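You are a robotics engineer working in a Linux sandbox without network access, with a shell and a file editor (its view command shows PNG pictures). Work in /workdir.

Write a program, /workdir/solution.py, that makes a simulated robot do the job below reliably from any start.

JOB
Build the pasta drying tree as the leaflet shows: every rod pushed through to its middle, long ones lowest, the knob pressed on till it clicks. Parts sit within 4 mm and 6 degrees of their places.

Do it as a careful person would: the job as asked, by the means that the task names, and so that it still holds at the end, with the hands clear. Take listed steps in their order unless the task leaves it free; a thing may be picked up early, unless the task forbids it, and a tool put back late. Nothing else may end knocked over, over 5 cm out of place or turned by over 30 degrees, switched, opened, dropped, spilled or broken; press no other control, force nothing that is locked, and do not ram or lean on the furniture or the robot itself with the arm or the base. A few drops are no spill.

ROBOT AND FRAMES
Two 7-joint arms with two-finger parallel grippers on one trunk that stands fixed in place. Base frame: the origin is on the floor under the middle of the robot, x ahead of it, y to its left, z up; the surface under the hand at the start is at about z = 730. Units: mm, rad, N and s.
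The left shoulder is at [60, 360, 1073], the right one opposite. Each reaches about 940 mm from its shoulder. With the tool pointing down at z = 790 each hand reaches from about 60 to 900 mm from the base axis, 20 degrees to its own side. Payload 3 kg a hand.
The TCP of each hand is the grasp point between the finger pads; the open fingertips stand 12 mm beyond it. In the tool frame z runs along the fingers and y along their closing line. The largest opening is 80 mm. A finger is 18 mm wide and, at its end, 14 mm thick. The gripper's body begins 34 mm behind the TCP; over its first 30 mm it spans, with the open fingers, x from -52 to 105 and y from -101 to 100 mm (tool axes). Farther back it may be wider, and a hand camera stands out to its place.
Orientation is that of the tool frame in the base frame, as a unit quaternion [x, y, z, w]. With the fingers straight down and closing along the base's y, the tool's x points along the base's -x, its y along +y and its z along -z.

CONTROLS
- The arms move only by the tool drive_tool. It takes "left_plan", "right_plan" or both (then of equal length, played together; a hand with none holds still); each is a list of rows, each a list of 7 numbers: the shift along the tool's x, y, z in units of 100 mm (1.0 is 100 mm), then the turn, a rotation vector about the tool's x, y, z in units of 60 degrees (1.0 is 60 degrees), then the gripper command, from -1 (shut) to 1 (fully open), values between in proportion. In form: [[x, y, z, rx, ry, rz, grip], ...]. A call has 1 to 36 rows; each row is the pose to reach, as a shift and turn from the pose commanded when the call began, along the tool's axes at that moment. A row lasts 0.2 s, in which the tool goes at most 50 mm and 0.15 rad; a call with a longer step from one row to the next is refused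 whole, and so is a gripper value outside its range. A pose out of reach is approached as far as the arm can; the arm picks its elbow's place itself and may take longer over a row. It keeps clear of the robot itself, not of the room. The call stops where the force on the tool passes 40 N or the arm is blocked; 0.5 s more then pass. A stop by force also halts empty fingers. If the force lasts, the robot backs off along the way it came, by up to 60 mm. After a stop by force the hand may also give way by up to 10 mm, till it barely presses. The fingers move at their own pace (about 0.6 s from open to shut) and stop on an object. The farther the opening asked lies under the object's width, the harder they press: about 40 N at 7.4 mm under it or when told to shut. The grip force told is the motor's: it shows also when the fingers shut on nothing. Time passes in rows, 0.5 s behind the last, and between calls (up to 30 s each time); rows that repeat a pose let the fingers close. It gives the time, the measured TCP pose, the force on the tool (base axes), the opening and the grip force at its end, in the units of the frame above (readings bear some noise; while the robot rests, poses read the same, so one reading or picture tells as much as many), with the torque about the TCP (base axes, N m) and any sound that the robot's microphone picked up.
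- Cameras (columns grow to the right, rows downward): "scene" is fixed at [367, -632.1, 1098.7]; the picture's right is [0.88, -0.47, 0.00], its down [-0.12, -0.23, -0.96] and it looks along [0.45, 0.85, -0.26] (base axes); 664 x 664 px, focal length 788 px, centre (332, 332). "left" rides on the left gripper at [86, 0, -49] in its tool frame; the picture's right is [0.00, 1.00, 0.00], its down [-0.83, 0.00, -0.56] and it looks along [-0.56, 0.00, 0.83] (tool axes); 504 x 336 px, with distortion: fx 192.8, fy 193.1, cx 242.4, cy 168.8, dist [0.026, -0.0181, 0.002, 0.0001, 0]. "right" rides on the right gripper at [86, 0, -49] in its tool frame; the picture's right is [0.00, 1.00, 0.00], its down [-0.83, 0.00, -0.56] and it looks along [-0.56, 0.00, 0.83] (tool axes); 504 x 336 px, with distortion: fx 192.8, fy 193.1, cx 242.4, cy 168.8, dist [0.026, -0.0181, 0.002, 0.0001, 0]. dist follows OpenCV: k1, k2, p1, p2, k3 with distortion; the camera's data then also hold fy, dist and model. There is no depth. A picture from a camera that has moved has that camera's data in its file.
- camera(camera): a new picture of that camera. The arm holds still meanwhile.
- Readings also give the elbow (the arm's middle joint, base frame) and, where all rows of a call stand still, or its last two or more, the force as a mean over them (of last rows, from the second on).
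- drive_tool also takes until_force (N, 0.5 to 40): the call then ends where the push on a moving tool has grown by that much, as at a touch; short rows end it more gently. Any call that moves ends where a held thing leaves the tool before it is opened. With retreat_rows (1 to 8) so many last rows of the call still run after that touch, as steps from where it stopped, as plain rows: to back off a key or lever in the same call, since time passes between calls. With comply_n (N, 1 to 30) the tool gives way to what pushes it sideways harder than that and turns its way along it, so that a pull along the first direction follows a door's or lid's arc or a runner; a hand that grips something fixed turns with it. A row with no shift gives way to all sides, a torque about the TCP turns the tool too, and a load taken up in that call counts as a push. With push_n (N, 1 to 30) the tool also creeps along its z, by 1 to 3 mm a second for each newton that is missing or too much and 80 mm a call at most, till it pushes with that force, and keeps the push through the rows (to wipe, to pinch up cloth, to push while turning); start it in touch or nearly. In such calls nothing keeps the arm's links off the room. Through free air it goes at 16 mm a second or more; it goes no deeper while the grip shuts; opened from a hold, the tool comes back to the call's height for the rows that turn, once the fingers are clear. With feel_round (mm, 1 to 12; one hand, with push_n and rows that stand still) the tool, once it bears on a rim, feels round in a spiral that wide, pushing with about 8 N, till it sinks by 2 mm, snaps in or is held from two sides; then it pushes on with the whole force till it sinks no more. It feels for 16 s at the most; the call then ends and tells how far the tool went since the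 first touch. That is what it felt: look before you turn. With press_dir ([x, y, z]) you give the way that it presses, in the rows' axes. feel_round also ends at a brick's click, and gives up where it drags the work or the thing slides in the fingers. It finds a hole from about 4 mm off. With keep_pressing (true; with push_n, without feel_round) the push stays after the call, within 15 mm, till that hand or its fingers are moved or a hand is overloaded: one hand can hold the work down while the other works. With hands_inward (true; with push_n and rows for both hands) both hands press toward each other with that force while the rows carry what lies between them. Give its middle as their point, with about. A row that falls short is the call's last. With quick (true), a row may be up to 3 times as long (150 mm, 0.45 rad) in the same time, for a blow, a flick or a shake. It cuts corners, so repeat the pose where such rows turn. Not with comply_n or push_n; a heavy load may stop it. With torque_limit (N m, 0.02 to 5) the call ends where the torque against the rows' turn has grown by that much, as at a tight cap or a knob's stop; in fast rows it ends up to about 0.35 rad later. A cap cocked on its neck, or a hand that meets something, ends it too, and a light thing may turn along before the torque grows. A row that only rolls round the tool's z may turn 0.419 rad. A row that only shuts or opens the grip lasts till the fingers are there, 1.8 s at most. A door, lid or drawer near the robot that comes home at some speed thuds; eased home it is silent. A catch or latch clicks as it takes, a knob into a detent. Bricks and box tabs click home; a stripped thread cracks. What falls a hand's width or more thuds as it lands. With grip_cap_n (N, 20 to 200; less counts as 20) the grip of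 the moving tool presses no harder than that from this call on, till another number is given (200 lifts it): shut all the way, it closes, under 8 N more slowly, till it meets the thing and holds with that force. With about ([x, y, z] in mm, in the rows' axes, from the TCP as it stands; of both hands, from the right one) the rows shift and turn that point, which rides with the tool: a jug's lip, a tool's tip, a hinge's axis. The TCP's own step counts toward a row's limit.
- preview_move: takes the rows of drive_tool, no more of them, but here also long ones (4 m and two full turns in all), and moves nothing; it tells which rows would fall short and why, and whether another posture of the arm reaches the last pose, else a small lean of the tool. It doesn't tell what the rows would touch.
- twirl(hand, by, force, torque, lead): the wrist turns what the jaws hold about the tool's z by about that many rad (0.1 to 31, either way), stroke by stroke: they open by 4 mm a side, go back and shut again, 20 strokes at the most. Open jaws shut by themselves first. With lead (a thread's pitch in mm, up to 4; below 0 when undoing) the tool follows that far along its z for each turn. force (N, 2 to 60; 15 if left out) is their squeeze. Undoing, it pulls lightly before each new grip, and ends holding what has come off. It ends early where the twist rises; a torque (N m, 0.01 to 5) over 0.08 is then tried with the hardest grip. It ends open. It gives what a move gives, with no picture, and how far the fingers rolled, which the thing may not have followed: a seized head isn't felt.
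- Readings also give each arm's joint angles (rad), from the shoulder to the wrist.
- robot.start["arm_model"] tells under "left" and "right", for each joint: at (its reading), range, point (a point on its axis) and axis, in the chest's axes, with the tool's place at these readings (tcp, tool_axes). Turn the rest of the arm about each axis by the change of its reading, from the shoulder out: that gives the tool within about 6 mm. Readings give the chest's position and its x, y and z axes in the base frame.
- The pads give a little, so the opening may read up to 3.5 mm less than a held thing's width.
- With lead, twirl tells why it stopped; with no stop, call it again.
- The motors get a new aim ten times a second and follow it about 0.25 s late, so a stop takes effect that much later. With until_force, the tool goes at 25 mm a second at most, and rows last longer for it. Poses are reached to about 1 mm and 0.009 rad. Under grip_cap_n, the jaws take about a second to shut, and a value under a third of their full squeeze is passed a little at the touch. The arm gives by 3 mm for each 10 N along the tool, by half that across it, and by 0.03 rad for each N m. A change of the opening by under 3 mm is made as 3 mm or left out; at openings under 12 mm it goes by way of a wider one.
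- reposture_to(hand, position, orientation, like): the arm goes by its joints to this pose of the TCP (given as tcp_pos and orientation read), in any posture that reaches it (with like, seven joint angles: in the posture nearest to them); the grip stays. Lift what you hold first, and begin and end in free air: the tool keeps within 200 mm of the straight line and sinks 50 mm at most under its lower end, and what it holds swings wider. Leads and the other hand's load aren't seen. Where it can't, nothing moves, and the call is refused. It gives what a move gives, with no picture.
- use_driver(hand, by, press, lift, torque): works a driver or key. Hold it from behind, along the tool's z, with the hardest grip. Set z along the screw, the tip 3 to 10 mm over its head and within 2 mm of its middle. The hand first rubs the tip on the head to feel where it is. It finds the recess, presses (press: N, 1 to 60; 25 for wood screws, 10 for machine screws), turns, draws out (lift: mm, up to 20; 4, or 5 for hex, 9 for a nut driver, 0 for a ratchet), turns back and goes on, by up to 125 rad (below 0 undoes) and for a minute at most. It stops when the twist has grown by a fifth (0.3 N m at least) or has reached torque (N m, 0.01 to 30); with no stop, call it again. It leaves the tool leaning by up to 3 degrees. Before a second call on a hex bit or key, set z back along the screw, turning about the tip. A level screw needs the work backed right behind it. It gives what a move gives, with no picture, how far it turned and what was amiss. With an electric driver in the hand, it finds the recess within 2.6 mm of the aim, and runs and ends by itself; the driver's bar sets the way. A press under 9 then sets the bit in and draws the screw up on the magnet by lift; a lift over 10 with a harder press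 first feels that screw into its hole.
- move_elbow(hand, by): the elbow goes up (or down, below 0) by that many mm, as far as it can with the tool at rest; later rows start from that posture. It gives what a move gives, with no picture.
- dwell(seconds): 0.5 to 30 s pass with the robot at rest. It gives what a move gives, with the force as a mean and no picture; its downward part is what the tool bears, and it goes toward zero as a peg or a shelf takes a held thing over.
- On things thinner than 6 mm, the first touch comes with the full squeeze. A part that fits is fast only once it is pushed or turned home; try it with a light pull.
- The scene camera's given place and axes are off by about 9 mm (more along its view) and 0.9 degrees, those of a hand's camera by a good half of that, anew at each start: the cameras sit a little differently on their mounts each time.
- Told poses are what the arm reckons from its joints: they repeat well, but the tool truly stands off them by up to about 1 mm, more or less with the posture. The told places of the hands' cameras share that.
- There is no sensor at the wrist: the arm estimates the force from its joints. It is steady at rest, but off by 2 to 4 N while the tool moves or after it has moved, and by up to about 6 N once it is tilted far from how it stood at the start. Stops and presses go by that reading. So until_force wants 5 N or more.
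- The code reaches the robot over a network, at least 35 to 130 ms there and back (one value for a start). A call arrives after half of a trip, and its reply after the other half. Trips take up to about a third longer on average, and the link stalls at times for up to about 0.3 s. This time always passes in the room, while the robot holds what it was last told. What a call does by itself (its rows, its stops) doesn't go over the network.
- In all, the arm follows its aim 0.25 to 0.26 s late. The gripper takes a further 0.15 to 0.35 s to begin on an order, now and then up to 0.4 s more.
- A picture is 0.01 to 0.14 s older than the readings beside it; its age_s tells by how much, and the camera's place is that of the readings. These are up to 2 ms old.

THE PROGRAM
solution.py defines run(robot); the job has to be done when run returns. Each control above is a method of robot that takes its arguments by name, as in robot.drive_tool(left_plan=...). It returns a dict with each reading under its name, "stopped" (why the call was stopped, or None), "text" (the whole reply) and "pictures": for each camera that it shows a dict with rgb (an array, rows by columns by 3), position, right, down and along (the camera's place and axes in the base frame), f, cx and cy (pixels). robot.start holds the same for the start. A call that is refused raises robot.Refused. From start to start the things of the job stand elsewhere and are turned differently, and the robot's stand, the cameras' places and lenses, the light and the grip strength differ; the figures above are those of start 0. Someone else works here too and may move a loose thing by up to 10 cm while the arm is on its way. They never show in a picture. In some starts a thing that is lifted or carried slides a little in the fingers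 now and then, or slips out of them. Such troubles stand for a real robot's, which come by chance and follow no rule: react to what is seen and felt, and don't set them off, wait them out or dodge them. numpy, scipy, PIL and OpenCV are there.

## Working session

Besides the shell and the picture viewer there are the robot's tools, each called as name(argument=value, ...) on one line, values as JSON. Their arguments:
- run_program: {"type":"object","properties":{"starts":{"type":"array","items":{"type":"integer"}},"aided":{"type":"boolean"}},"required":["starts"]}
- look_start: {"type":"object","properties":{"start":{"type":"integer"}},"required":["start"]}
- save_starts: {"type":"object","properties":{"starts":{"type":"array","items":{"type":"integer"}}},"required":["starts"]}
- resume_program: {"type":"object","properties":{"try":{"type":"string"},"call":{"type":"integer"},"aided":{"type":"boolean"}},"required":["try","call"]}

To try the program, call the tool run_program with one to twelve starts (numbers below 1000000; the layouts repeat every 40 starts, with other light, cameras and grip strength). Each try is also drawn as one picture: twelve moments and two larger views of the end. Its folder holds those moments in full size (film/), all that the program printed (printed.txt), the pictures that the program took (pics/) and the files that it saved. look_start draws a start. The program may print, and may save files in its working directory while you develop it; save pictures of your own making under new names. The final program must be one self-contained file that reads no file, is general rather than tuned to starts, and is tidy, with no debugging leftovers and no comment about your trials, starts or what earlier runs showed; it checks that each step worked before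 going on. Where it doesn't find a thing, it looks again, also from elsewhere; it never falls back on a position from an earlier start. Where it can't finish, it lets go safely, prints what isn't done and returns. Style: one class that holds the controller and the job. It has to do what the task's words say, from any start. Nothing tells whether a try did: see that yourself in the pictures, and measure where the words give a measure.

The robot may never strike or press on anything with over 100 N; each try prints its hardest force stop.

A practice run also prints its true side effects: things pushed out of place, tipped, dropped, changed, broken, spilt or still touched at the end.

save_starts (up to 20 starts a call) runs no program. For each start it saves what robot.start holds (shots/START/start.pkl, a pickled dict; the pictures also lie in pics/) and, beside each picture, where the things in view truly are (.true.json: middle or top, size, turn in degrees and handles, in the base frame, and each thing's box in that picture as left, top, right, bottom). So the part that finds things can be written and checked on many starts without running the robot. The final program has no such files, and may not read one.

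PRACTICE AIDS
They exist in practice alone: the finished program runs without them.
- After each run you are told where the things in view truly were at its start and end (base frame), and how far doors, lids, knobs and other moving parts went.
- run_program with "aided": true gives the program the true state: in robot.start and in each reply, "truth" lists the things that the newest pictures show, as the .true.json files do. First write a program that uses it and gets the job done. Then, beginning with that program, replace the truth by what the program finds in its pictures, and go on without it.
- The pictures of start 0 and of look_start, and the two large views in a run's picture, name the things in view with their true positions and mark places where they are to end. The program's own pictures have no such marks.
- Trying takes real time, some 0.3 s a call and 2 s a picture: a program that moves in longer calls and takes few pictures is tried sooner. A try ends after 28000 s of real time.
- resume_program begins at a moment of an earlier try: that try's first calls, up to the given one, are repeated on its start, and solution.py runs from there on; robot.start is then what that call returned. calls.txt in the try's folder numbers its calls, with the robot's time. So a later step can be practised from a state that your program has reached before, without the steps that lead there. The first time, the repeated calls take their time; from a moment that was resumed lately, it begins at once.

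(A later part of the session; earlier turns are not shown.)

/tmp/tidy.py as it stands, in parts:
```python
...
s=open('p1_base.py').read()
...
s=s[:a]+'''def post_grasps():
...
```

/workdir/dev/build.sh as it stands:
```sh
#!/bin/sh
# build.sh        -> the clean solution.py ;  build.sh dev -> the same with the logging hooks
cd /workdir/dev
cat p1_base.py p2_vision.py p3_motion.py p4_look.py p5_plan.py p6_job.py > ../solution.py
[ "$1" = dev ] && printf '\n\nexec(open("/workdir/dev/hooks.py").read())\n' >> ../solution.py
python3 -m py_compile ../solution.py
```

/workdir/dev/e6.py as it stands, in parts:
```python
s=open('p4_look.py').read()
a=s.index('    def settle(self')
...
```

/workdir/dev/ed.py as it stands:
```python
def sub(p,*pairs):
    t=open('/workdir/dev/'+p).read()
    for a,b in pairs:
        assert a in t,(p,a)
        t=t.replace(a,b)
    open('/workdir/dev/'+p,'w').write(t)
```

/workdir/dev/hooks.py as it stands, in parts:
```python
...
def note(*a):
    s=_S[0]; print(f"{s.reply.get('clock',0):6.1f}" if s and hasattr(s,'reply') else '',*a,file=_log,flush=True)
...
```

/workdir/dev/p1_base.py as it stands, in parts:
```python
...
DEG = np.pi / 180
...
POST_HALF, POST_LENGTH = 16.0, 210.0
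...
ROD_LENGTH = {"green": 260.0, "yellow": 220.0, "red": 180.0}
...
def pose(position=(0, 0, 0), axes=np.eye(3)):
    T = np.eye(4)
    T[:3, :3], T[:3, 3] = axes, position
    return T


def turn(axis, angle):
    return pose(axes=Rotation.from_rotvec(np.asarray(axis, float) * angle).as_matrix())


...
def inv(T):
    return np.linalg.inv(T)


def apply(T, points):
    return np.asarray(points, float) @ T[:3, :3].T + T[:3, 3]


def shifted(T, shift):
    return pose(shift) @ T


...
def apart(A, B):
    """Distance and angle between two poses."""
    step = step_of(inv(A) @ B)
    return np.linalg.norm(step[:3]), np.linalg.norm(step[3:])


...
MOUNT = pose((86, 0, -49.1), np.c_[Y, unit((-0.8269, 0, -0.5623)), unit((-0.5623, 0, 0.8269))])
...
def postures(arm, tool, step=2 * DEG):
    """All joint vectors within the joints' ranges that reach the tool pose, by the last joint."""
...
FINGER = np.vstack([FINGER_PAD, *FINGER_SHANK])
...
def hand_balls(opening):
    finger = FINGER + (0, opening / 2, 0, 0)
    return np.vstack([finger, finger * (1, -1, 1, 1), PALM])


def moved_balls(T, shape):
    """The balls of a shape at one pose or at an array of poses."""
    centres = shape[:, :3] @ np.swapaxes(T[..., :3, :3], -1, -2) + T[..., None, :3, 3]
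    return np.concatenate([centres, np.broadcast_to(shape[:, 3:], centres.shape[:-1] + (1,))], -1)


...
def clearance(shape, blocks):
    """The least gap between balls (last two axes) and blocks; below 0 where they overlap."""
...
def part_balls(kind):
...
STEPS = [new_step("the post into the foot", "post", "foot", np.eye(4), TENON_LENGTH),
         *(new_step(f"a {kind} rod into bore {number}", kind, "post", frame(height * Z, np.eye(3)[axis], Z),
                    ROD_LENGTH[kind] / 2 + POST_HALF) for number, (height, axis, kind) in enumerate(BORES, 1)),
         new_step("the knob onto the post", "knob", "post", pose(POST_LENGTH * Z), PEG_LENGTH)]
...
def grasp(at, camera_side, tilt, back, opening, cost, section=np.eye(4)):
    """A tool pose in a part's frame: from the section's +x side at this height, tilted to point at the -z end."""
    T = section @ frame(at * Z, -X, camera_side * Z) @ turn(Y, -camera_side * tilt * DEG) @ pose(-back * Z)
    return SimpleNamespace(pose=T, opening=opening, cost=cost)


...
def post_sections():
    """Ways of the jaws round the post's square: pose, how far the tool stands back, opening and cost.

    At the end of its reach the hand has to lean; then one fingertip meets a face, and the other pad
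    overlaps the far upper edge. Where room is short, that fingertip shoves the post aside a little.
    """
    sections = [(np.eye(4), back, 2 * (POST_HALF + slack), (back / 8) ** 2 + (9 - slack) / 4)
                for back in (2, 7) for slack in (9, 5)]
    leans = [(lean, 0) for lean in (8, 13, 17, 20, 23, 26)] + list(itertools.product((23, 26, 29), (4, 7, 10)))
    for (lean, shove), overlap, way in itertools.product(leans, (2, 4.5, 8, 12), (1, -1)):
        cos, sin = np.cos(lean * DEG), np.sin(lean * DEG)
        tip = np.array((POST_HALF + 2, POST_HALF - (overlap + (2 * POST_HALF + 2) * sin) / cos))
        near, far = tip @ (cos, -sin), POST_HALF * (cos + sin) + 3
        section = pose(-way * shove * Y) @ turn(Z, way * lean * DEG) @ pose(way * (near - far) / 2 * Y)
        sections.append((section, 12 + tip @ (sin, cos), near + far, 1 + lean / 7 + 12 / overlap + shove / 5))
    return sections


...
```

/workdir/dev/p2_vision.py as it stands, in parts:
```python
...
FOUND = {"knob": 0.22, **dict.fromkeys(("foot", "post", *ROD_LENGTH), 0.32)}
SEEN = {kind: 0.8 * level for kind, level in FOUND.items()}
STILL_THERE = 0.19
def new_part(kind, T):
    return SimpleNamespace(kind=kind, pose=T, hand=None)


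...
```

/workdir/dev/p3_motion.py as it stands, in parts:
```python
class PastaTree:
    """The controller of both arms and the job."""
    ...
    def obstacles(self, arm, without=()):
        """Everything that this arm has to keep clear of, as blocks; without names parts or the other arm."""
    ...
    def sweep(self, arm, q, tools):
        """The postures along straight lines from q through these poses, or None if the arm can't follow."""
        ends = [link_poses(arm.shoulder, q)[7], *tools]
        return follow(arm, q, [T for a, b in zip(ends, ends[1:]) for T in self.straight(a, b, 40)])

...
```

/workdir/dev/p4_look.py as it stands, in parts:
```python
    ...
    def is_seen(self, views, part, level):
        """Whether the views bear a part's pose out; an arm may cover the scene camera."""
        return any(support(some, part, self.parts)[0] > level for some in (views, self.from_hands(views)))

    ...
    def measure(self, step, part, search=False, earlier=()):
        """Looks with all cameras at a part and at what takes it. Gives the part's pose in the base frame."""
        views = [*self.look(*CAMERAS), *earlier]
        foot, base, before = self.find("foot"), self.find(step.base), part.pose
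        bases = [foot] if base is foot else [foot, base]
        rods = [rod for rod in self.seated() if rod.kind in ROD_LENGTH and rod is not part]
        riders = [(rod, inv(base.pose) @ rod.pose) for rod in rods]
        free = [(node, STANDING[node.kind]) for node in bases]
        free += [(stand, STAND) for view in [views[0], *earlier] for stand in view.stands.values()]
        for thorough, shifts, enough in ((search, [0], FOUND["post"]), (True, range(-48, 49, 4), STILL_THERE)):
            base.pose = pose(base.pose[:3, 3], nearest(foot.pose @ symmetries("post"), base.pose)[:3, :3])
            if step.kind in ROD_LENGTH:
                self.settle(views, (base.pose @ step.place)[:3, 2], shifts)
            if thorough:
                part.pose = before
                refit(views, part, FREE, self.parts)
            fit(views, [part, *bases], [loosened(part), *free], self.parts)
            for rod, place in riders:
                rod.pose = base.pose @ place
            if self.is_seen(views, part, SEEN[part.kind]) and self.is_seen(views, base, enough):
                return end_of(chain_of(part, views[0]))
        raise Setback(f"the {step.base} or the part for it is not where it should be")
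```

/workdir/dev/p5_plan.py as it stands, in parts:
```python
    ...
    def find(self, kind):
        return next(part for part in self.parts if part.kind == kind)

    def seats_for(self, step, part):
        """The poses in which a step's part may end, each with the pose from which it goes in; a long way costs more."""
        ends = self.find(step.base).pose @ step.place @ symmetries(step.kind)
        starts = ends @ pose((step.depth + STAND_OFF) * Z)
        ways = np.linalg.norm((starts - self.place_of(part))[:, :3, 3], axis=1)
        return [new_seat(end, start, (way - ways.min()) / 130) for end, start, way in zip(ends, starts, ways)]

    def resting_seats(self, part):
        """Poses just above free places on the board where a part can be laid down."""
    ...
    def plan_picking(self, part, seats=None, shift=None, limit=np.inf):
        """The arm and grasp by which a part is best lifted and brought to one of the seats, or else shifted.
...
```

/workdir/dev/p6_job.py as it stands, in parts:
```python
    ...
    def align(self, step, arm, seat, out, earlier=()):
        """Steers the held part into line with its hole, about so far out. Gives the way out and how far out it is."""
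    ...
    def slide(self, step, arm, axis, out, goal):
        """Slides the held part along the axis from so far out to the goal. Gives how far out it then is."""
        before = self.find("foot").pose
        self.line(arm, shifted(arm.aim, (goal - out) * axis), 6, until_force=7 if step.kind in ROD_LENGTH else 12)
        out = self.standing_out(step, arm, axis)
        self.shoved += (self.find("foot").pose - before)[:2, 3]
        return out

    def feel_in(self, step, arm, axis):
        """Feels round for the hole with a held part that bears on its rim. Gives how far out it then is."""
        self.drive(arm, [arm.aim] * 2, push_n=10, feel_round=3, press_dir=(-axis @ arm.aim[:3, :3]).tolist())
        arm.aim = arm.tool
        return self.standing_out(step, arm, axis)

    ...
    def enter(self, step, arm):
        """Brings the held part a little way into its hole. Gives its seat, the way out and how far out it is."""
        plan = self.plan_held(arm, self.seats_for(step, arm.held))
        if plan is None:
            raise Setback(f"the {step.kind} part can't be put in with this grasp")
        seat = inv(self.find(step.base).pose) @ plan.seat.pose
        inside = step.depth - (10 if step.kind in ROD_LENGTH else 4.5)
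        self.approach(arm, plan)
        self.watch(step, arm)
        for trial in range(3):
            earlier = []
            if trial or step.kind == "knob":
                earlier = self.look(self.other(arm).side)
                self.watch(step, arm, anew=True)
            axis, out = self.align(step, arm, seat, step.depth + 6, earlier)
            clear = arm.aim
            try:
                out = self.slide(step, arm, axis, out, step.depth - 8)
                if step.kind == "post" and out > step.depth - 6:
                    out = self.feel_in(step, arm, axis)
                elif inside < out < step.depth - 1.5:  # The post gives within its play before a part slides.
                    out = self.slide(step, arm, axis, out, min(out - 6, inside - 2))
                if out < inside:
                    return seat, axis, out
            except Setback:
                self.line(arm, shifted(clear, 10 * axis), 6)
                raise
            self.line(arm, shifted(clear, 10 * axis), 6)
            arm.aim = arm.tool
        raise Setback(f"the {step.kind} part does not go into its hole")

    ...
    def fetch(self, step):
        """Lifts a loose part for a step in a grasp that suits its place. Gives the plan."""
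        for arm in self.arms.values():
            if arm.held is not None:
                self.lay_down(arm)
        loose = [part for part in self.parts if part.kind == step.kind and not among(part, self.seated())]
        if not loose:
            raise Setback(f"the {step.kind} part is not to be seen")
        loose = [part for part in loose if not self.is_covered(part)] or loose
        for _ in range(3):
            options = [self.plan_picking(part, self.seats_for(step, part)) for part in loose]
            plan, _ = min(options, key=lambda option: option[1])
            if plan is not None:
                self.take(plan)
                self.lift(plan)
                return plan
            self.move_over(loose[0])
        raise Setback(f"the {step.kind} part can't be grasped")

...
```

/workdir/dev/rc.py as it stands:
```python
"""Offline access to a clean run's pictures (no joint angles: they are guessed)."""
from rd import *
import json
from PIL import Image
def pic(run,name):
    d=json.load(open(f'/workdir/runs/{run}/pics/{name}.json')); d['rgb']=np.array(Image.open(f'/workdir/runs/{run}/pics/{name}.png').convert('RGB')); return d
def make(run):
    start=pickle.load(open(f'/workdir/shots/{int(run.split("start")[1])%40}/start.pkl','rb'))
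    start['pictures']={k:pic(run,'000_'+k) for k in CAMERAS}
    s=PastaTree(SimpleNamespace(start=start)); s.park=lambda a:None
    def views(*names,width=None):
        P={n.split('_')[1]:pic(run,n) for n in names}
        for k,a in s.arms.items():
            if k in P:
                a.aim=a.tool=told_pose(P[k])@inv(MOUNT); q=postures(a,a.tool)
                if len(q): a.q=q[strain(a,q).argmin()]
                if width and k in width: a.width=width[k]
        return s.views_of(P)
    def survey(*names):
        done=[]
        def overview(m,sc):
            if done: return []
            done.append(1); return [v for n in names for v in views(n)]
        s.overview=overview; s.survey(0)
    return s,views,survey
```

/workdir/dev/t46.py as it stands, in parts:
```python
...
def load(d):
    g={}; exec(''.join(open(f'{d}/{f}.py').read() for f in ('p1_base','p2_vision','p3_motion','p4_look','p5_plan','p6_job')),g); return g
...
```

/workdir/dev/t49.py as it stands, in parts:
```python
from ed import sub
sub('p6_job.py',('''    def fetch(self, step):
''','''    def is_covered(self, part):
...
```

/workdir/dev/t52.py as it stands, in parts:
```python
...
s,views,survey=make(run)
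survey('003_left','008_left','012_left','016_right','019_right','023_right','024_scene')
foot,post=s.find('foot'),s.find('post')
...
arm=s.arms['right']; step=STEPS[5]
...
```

View /workdir/dev/v/m.png

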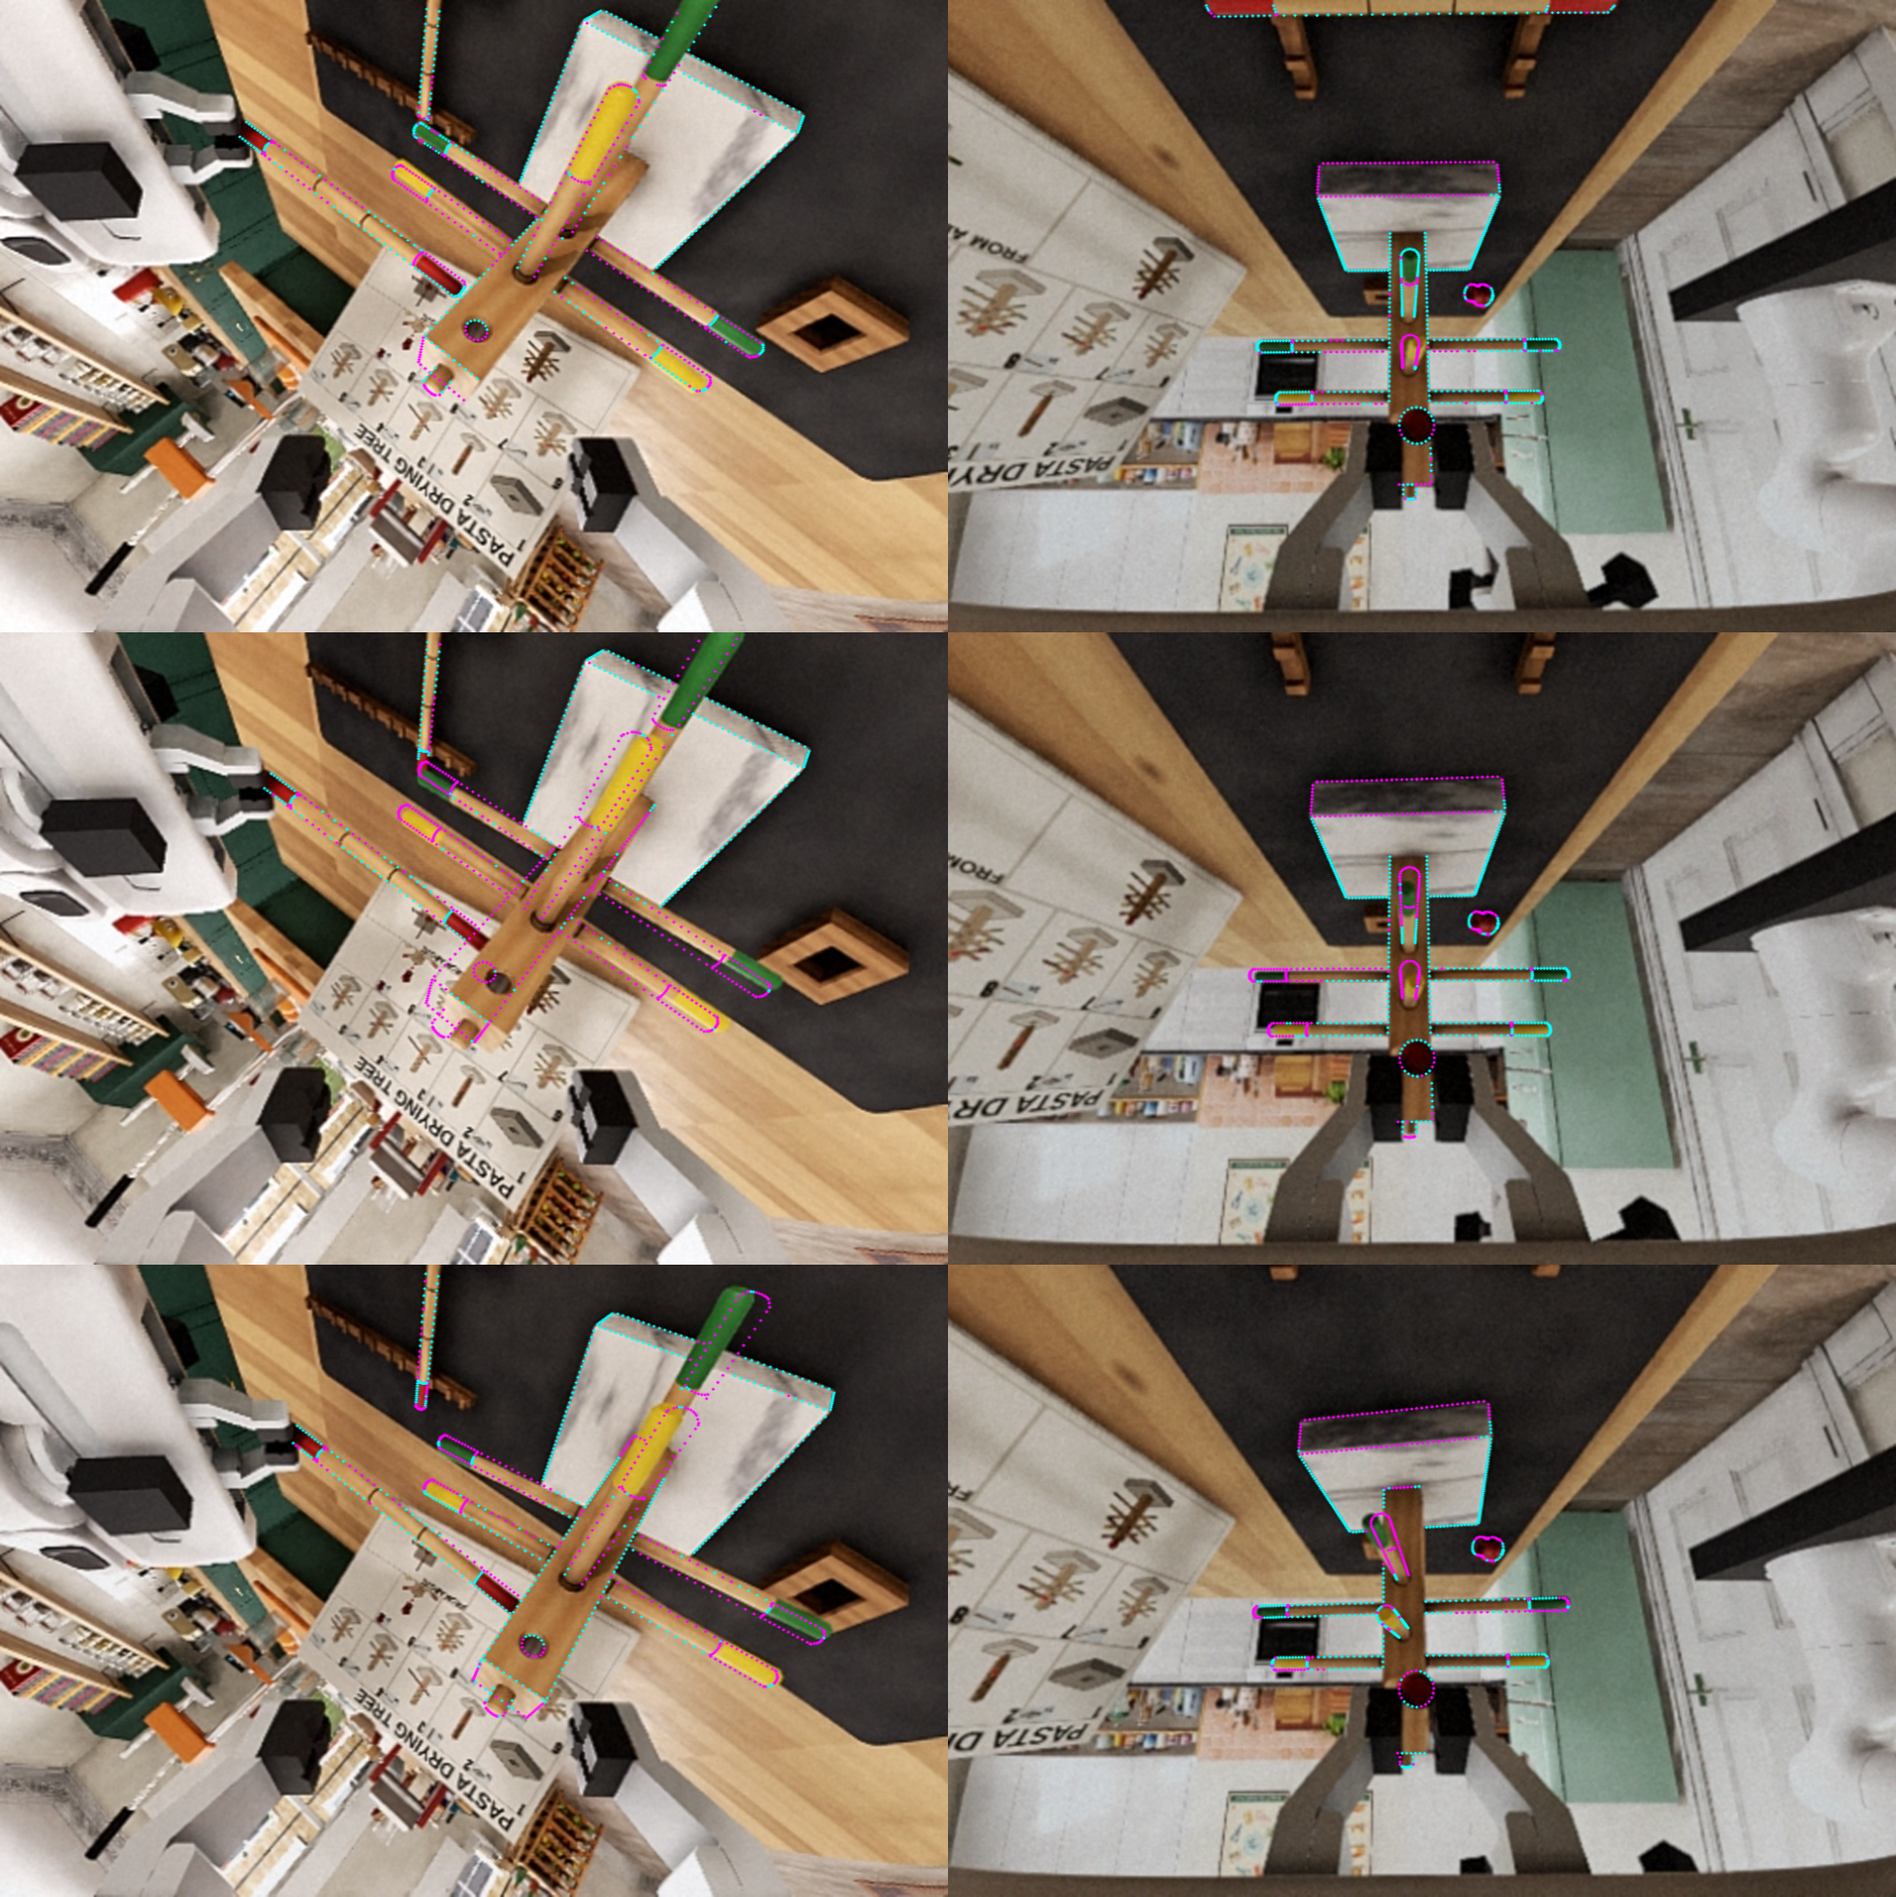

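```bash
cd /workdir/dev; cat > t53.py <<'E'
from ed import sub
sub('p6_job.py',('''        inside = step.depth - (10 if step.kind in ROD_LENGTH else 4.5)
''','''        inside = step.depth - (15 if step.kind in ROD_LENGTH else 4.5)
'''),('''            axis, out = self.align(step, arm, seat, step.depth + 6, earlier)
            clear = arm.aim
            try:
                out = self.slide(step, arm, axis, out, step.depth - 8)
                if step.kind == "post" and out > step.depth - 6:
                    out = self.feel_in(step, arm, axis)
                elif inside < out < step.depth - 1.5:  # The post gives within its play before a part slides.
                    out = self.slide(step, arm, axis, out, min(out - 6, inside - 2))
                if out < inside:
''','''            axis, out = self.align(step, arm, seat, step.depth + 6, earlier)
            off_axis = np.linalg.norm(apply(inv(arm.held.pose), MOUNT[:3, 3])[:2])
            if step.kind in ROD_LENGTH and off_axis < 15 and not trial:
                continue  # The hand's own camera sees the rod end-on, so it takes two views from the side.
            clear = arm.aim
            try:
                before, out = step.depth, self.slide(step, arm, axis, out, step.depth - 8)
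                if step.kind == "post" and out > step.depth - 6:
                    before = out = self.feel_in(step, arm, axis)
                while inside <= out < before - 1.5:  # The post gives within its play before a part slides.
                    before, out = out, self.slide(step, arm, axis, out, max(out - 8, inside - 5))
                if out < inside:
'''))
sub('p4_look.py',('''        for thorough, shifts, enough in ((search, [0], FOUND["post"]), (True, range(-48, 49, 4), STILL_THERE)):
''','''        stood = foot.pose
        for thorough, shifts, enough in ((search, [0], FOUND["post"]), (True, range(-48, 49, 4), STILL_THERE)):
'''),('''            if self.is_seen(views, part, SEEN[part.kind]) and self.is_seen(views, base, enough):
''','''            doubtful = len(shifts) == 1 and apart(stood, foot.pose)[0] > 2  # A shoved foot means a leaning post.
            if not doubtful and self.is_seen(views, part, SEEN[part.kind]) and self.is_seen(views, base, enough):
'''))
E
PYTHONPATH=. python3 t53.py; python3 t52.py | cut -c1-200 | head -8
```

```text
0.32186175018755464 7.704872954979009 [-82.12  -0.01  28.57] [ 0.97  0.   -0.26]
371_left out=-141.0 tip [-70.75  -0.41] dir [21.28 -0.18] bite 3.7 held [-64.78   0.08  62.89] [ 0.8  0.  -0.6] foot [707.7  108.77] 1.1 lean [-0.01 -0.08] [np.float64(0.39), np.float64(0.32), np.floa
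375_left out=-110.7 tip [-6.79  1.02] dir [ 2.08 -0.12] bite 3.7 held [-63.53   0.15  66.08] [ 0.78  0.   -0.63] foot [707.52 108.73] 1.1 lean [-0.12  0.01] [np.float64(0.41), np.float64(0.34), np.flo
379_left out=-112.9 tip [-0.07  0.18] dir [ 0.13 -0.12] bite 3.7 held [-62.21   0.14  65.41] [ 0.77  0.   -0.63] foot [707.58 108.53] 1.1 lean [-0.04 -0.  ] [np.float64(0.42), np.float64(0.36), np.flo
383_left out=-103.9 tip [-0.55  0.54] dir [-2.05 -0.04] bite 3.7 held [-63.26   0.24  65.42] [ 0.78  0.   -0.63] foot [707.44 108.65] 1.1 lean [0.05 1.91] [np.float64(0.45), np.float64(0.36), np.float
387_left out=-103.7 tip [-0.39  0.22] dir [-2.72 -1.56] bite 3.8 held [-62.77   0.22  65.05] [ 0.78  0.   -0.63] foot [708.65 113.47] 2.4 lean [-0.04  2.68] [np.float64(0.46), np.float64(0.35), np.flo
391_left out=-101.7 tip [ 2.25 -3.67] dir [-3.94 -5.84] bite 3.3 held [-63.47   0.1   64.24] [ 0.79  0.   -0.61] foot [712.72 135.42] 8.1 lean [-0.38  2.91] [np.float64(0.47), np.float64(0.32), np.flo
394_left out=-101.7 tip [ 2.63 -3.92] dir [-4.16 -7.47] bite 3.2 held [-63.31   0.08  63.91] [ 0.79  0.   -0.61] foot [712.97 135.1 ] 8.2 lean [-0.44  2.97] [np.float64(0.49), np.float64(0.34), np.flo
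```

```bash
cd /workdir/dev; for d in ../runs/*start{0,40,80,120,160,200,240,280,320,360}; do [ -f $d/log.txt ] && { echo $d; grep -m3 -A4 "plan post" $d/log.txt | grep -E "plan post|took|SETBACK" | cut -c1-170 | head -4; }; done 2>/dev/null; grep -h "plan post" ../runs/0[3-4]*/log.txt | grep -v "lean-\?[0-3] " | awk '{print $5,$6,$7,$8,$9,$10}' | sort | uniq -c | sort -k5 | head -60; grep -l "missed the post" ../runs/*/printed.txt; python3 -c "
import pickle;s=pickle.load(open('/workdir/shots/0/start.pkl','rb'));print(s['arm_model']['left']['range'])"; sed -n 440,485p p1_base.py
```

```text
../runs/024_start40
  30.7 plan post NONE 2s
  30.7 plan post NONE 2s
  30.7 SETBACK no hand can get at the post part ['do', 'fetch', 'move_over']
 102.1 plan post NONE 2s
../runs/025_start40
  32.4 plan post left at62 tilt-0 cam+1 lean-27 op43 c22.9 2s at [928.7 313.6 761.3]
  67.9 SETBACK the hand did not get down to the post part ['do', 'fetch', 'take']
 111.5 plan post left at62 tilt-0 cam+1 lean-27 op43 c22.9 2s at [928.4 313.  761.6]
 134.2 SETBACK the hand did not get down to the post part ['do', 'fetch', 'take']
../runs/026_start40
  31.8 plan post left at62 tilt-0 cam+1 lean-30 op43 c27.3 3s at [931.6 313.5 762.5]
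  65.5 SETBACK the hand did not get down to the post part ['do', 'fetch', 'take']
 109.0 plan post left at62 tilt-0 cam+1 lean-30 op43 c26.9 3s at [931.3 313.1 762.8]
 136.0 SETBACK the hand did not get down to the post part ['do', 'fetch', 'take']
../runs/028_start80
  28.8 plan post NONE 5s
  28.8 plan post left at40 tilt-0 cam+1 lean-30 op43 c26.3 5s at [935.1 334.2 762.1]
  70.6  took w 33.6 err [0.1 0.5 6.1]
  85.9 plan post left at106 tilt-0 cam+1 lean2 op50 c1.2 0s at [712.7 486.4 766. ]
../runs/044_start280
  29.3 plan post left at62 tilt-0 cam+1 lean-30 op43 c28.7 5s at [934.6 314.2 762.4]
  76.3  took w 33.8 err [ 0.4 -0.8  5.1]
      1 5s     
      1 at125 tilt-15 cam+1 lean-13 op39 c12.4
      1 at110 tilt15 cam+1 lean-13 op40 c8.0
      1 at106 tilt-0 cam+1 lean-13 op41 c7.2
      1 at125 tilt-15 cam+1 lean-14 op39 c12.4
      2 at110 tilt15 cam+1 lean-14 op40 c8.1
      1 at106 tilt-0 cam+1 lean-14 op41 c6.7
      2 at106 tilt-0 cam+1 lean-14 op41 c6.8
      1 at106 tilt-0 cam+1 lean-14 op41 c7.3
      2 at84 tilt-0 cam+1 lean-14 op41 c7.4
      1 at84 tilt-0 cam+1 lean-17 op41 c10.6
      1 at84 tilt-0 cam+1 lean-18 op41 c10.4
      1 at62 tilt-0 cam+1 lean-30 op43 c28.7
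      1 at126 tilt-15 cam+1 lean-8 op39 c7.8
      1 at84 tilt-0 cam+1 lean-9 op38 c7.9
      1 at111 tilt15 cam+1 lean-9 op38 c8.8
      1 at84 tilt-0 cam+1 lean-9 op39 c6.2
      1 at126 tilt-15 cam+1 lean-9 op39 c7.7
      1 at159 tilt15 cam+1 lean14 op40 c8.3
      2 at130 tilt-0 cam+1 lean18 op41 c8.6
      1 at106 tilt-0 cam+1 lean21 op41 c10.7
      1 at106 tilt-0 cam+1 lean21 op42 c10.8
      1 at106 tilt-0 cam+1 lean4 op50 c2.1
      1 at187 tilt15 cam+1 lean8 op47 c11.9
      1 at106 tilt-0 cam+1 lean9 op39 c4.8
      1 at110 tilt15 cam+1 lean9 op39 c5.4
      1 at110 tilt15 cam+1 lean9 op39 c5.5
      1 at134 tilt15 cam+1 lean9 op39 c5.6
../runs/050_start360/printed.txt
[[-2.86234, 2.86234], [-1.72788, 1.72788], [-2.86234, 2.86234], [0.10472, 3.03687], [-2.86234, 2.86234], [-0.57596, 3.12414], [-3.64774, 2.07694]]

@functools.cache
def grasps_of(kind):
    return post_grasps() if kind == "post" else knob_grasps() if kind == "knob" else rod_grasps(ROD_LENGTH[kind] / 2)


def tightness(gap, ample):
    """The cost of a small clearance."""
    return np.where(gap > 0.3, 6 * np.maximum(1 - gap / ample, 0) ** 2, np.inf)


def least_strain(arm, tool):
    return strain(arm, postures(arm, tool, 5 * DEG)).min(initial=np.inf)


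def cheapest(searches, limit=np.inf):
    """The result and cost of the cheapest search under the limit, or None. A search is a cost so far and a
    generator that yields further costs and returns its result; it is run only while it is the cheapest."""
    heap = [(cost, k, search) for k, (cost, search) in enumerate(searches) if cost < limit]
    heapq.heapify(heap)
    while heap:
        cost, k, search = heapq.heappop(heap)
        try:
            cost += next(search)
        except StopIteration as end:
            return end.value, cost
        if cost < limit:
            heapq.heappush(heap, (cost, k, search))
    return None, np.inf


def open_path(length, is_open, tries):
    """The shortest path from node 0 to node 1 whose legs are all open, or None. Shut legs get the length 0."""
    for _ in range(tries):
        _, before = csgraph.dijkstra(length, indices=1, return_predecessors=True)
        if before[0] < 0:
            break
        path = [0]
        while path[-1] != 1:
            path.append(before[path[-1]])
        shut = [(a, b) for a, b in zip(path, path[1:]) if not is_open(a, b)]
        if not shut:
            return path
        for a, b in shut:
            length[a, b] = length[b, a] = 0
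    return None
```

```bash
cd /workdir/dev; cat > t54.py <<'E'
from rc import *
run='050_start360'
s,views,survey=make(run)
survey('003_left','008_left','012_left','016_right','019_right','023_right','024_scene')
pickle.dump([(p.kind,p.pose) for p in s.parts],open('v/parts360.pkl','wb'))
post=s.find('post'); T0=post.pose.copy(); b=s.find('board').pose
print(T0,b,s.find('leaflet').pose)
def ev(name,T):
    post.pose=T
    for nm,seats in (('direct',s.seats_for(STEPS[0],post)),('over',s.resting_seats(post))):
        t=time.time(); p,c=s.plan_picking(post,seats)
        gap=clearance(moved_balls(T,part_balls('post')),s.obstacles(s.arms['left'],(post,s.arms['right']))[1:])
        if p is None: print(name,nm,'none',round(gap,1)); continue
        G=p.grasp.pose; print(name,nm,f"gap{gap:.1f} {p.arm.side} at{G[2,3]:.0f} tilt{np.degrees(np.arcsin(-G[2,2])):.0f} lean{np.degrees(np.arcsin(p.tools[1][2,1])):.0f} op{p.grasp.opening:.0f} gc{p.grasp.cost:.1f} c{c:.1f} {time.time()-t:.0f}s",p.tools[1][:3,3],s.sweep(p.arm,p.q,p.tools[1:2])[-1])
for dx in (0,-4,-8): ev(dx,shifted(T0,dx*X))
piv=pose(apply(T0,210*Z))
ev('rot',shifted(piv@turn(Z,3*DEG)@inv(piv)@T0,-8*X))
E
python3 t54.py
```

```text
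[[ -1.     0.01   0.04 930.03]
 [ -0.04   0.    -1.   375.13]
 [ -0.01  -1.     0.   746.54]
 [  0.     0.     0.     1.  ]] [[  1.    -0.06   0.   758.41]
 [  0.06   1.     0.   185.86]
 [ -0.    -0.     1.   741.85]
 [  0.     0.     0.     1.  ]] [[  1.     0.02   0.   993.7 ]
 [ -0.02   1.     0.    84.99]
 [ -0.    -0.     1.   730.02]
 [  0.     0.     0.     1.  ]]
0 direct gap11.4 left at62 tilt-0 lean-30 op43 gc13.6 c28.5 4s [934.04 313.23 762.36] [-0.13  1.5   0.19  0.59 -0.17  0.55 -1.65]
0 over gap11.4 left at40 tilt-0 lean-30 op44 gc11.4 c24.0 3s [933.89 335.24 759.84] [-0.08  1.49  0.13  0.61 -0.12  0.53 -1.62]
-4 direct gap7.4 left at62 tilt-0 lean-30 op43 gc14.2 c29.4 3s [933.04 313.34 762.4 ] [-0.13  1.48  0.19  0.63 -0.18  0.53 -1.64]
-4 over gap7.4 left at40 tilt-0 lean-30 op43 gc15.4 c26.2 3s [932.25 335.33 762.39] [-0.09  1.45  0.13  0.68 -0.12  0.5  -1.62]
-8 direct none 3.4
-8 over gap3.4 left at18 tilt-0 lean-21 op40 gc13.7 c26.0 3s [919.09 357.01 766.1 ] [-0.03  1.46  0.07  0.58 -0.07  0.75 -1.6 ]
rot direct gap-2.9 left at62 tilt-0 lean-21 op40 gc10.9 c24.2 4s [912.95 312.37 766.11] [-0.17  1.4   0.26  0.7  -0.25  0.7  -1.67]
rot over gap-2.9 left at18 tilt-0 lean-18 op40 gc10.0 c21.0 4s [910.02 356.29 764.73] [-0.06  1.42  0.14  0.64 -0.13  0.78 -1.64]
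```

```bash
cd /workdir/dev; cat > t55.py <<'E'
from rc import *
s,views,survey=make('050_start360')
s.parts=[new_part(k,T) for k,T in pickle.load(open('v/parts360.pkl','rb'))]
post=s.find('post'); arm=s.arms['left']; blocks=s.obstacles(arm,(post,s.arms['right']))
def section(lean,shove,overlap,way):
    cos, sin = np.cos(lean * DEG), np.sin(lean * DEG)
    tip = np.array((POST_HALF + 2, POST_HALF - (overlap + (2 * POST_HALF + 2) * sin) / cos))
    near, far = tip @ (cos, -sin), POST_HALF * (cos + sin) + 3
    return pose(-way * shove * Y) @ turn(Z, way * lean * DEG) @ pose(way * (near - far) / 2 * Y), 12 + tip @ (sin, cos), near + far
res=[]
for lean,shove,ov,at,tilt,side in itertools.product((23,26,29,32),(0,4,7,10),(2,4.5,6,8),(8,18,40,62),(-15,0,15),(1,-1)):
  for way,face in itertools.product((1,-1),(90,270)):
    sec,back,op=section(lean,shove,ov,way)
    T=post.pose@grasp(at,side,tilt,back,op,0,turn(Z,face*DEG)@sec).pose
    if T[2,2]>-0.3 or T[0,2]<0: continue
    gaps=[clearance(moved_balls(T,hand_balls(op)[sl]),blocks) for sl in (slice(0,2*len(FINGER)),slice(2*len(FINGER),None))]
    if min(gaps)<-1: continue
    q=postures(arm,T)
    if len(q): res.append((ov,lean,shove,at,tilt,side,round(gaps[0],1),round(gaps[1],1),round(q[:,3].max(),2)))
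for r in sorted(res,reverse=True)[:50]: print(*r)
E
python3 t55.py
```

```text
6 29 7 40 0 1 -0.6 -0.7 0.58
6 29 7 40 0 -1 -0.6 -0.7 0.58
6 29 7 18 0 1 -0.6 -0.7 0.63
6 29 7 18 0 -1 -0.6 -0.7 0.63
6 29 7 8 0 1 -0.6 -0.7 0.64
6 29 7 8 0 -1 -0.6 -0.7 0.64
6 26 4 18 0 1 -0.5 6.0 0.51
6 26 4 18 0 -1 -0.5 6.0 0.51
6 26 4 8 0 1 -0.3 4.8 0.54
6 26 4 8 0 -1 -0.3 4.8 0.54
4.5 29 10 18 0 1 1.2 0.8 0.51
4.5 29 10 18 0 -1 1.2 0.8 0.51
4.5 29 10 8 0 1 1.2 0.8 0.54
4.5 29 10 8 0 -1 1.2 0.8 0.54
4.5 29 7 62 0 1 0.3 0.8 0.51
4.5 29 7 62 0 -1 0.3 0.8 0.51
4.5 29 7 40 0 1 0.7 0.8 0.61
4.5 29 7 40 0 -1 0.7 0.8 0.61
4.5 29 7 18 0 1 1.1 0.8 0.65
4.5 29 7 18 0 -1 1.1 0.8 0.65
4.5 29 7 8 0 1 1.1 0.8 0.66
4.5 29 7 8 0 -1 1.1 0.8 0.66
4.5 29 4 18 0 1 -0.7 0.8 0.73
4.5 29 4 18 0 -1 -0.7 0.8 0.73
4.5 29 4 8 0 1 -0.7 0.5 0.73
4.5 29 4 8 0 -1 -0.7 0.5 0.73
4.5 26 4 18 0 1 0.4 7.1 0.57
4.5 26 4 18 0 -1 0.4 7.1 0.57
4.5 26 4 8 0 1 0.5 5.6 0.58
4.5 26 4 8 0 -1 0.5 5.6 0.58
2 29 10 40 0 1 4.0 3.4 0.52
2 29 10 40 0 -1 4.0 3.4 0.52
2 29 10 18 0 1 4.0 3.4 0.59
2 29 10 18 0 -1 4.0 3.4 0.59
2 29 10 8 0 1 4.0 3.4 0.61
2 29 10 8 0 -1 4.0 3.4 0.61
2 29 7 62 0 1 1.7 3.3 0.59
2 29 7 62 0 -1 1.7 3.3 0.59
2 29 7 62 -15 1 1.9 -0.4 0.55
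2 29 7 62 -15 -1 1.9 -0.4 0.55
2 29 7 40 0 1 2.1 3.3 0.65
2 29 7 40 0 -1 2.1 3.3 0.65
2 29 7 40 -15 1 2.2 -0.5 0.59
2 29 7 40 -15 -1 2.2 -0.5 0.59
2 29 7 18 0 1 2.5 3.3 0.69
2 29 7 18 0 -1 2.5 3.3 0.69
2 29 7 18 -15 1 2.3 -0.5 0.6
2 29 7 18 -15 -1 2.3 -0.5 0.6
2 29 7 8 0 1 2.8 3.3 0.7
2 29 7 8 0 -1 2.8 3.3 0.7
```

```bash
cd /workdir/dev; cat > t56.py <<'E'
from ed import sub
sub('p1_base.py',('''        sections.append((section, 12 + tip @ (sin, cos), near + far, 1 + lean / 7 + 12 / overlap + shove / 5))
''','''        cost = 1.5 + lean / 7 + (8 / overlap) ** 2 + shove / 5
        sections.append((section, 12 + tip @ (sin, cos), near + far, cost))
'''))
sub('p6_job.py',('''        for _ in range(3):
            options = [self.plan_picking(part, self.seats_for(step, part)) for part in loose]
''','''        for limit in (20 if step.kind == "post" else np.inf, np.inf, np.inf):
            options = [self.plan_picking(part, self.seats_for(step, part), limit=limit) for part in loose]
'''))
E
PYTHONPATH=. python3 t56.py; python3 t54.py | tail -8; cat > extra.py <<'E'
def _fin(s,plan):
    PastaTree.lift0(s,plan)
    note('LIFTED',plan.arm.width); print('lifted',plan.arm.width,plan.grasp.cost)
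    raise SystemError
PastaTree.lift0=PastaTree.lift; PastaTree.lift=_fin
def _rec(s): print('MISS'); raise SystemError
PastaTree.recover=_rec
PastaTree.run0=PastaTree.run
def _run(s):
    try: s.run0()
    except SystemError: pass
PastaTree.run=_run
E
./build.sh dev
```

```text
0 direct gap11.4 left at62 tilt-0 lean-30 op43 gc24.1 c39.0 4s [934.04 313.23 762.36] [-0.13  1.5   0.19  0.59 -0.17  0.55 -1.65]
0 over gap11.4 left at40 tilt-0 lean-30 op44 gc12.4 c25.0 3s [933.89 335.24 759.84] [-0.08  1.49  0.13  0.61 -0.12  0.53 -1.62]
-4 direct gap7.4 left at62 tilt-0 lean-30 op43 gc24.7 c39.9 4s [933.04 313.34 762.4 ] [-0.13  1.48  0.19  0.63 -0.18  0.53 -1.64]
-4 over gap7.4 left at40 tilt-0 lean-30 op43 gc25.9 c36.7 4s [932.25 335.33 762.39] [-0.09  1.45  0.13  0.68 -0.12  0.5  -1.62]
-8 direct none 3.4
-8 over gap3.4 left at18 tilt-0 lean-21 op40 gc24.2 c36.5 4s [919.09 357.01 766.1 ] [-0.03  1.46  0.07  0.58 -0.07  0.75 -1.6 ]
rot direct gap-2.9 left at62 tilt-0 lean-21 op40 gc21.4 c34.7 4s [912.95 312.37 766.11] [-0.17  1.4   0.26  0.7  -0.25  0.7  -1.67]
rot over gap-2.9 left at18 tilt-0 lean-18 op40 gc11.0 c22.0 3s [910.02 356.29 764.73] [-0.06  1.42  0.14  0.64 -0.13  0.78 -1.64]
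```

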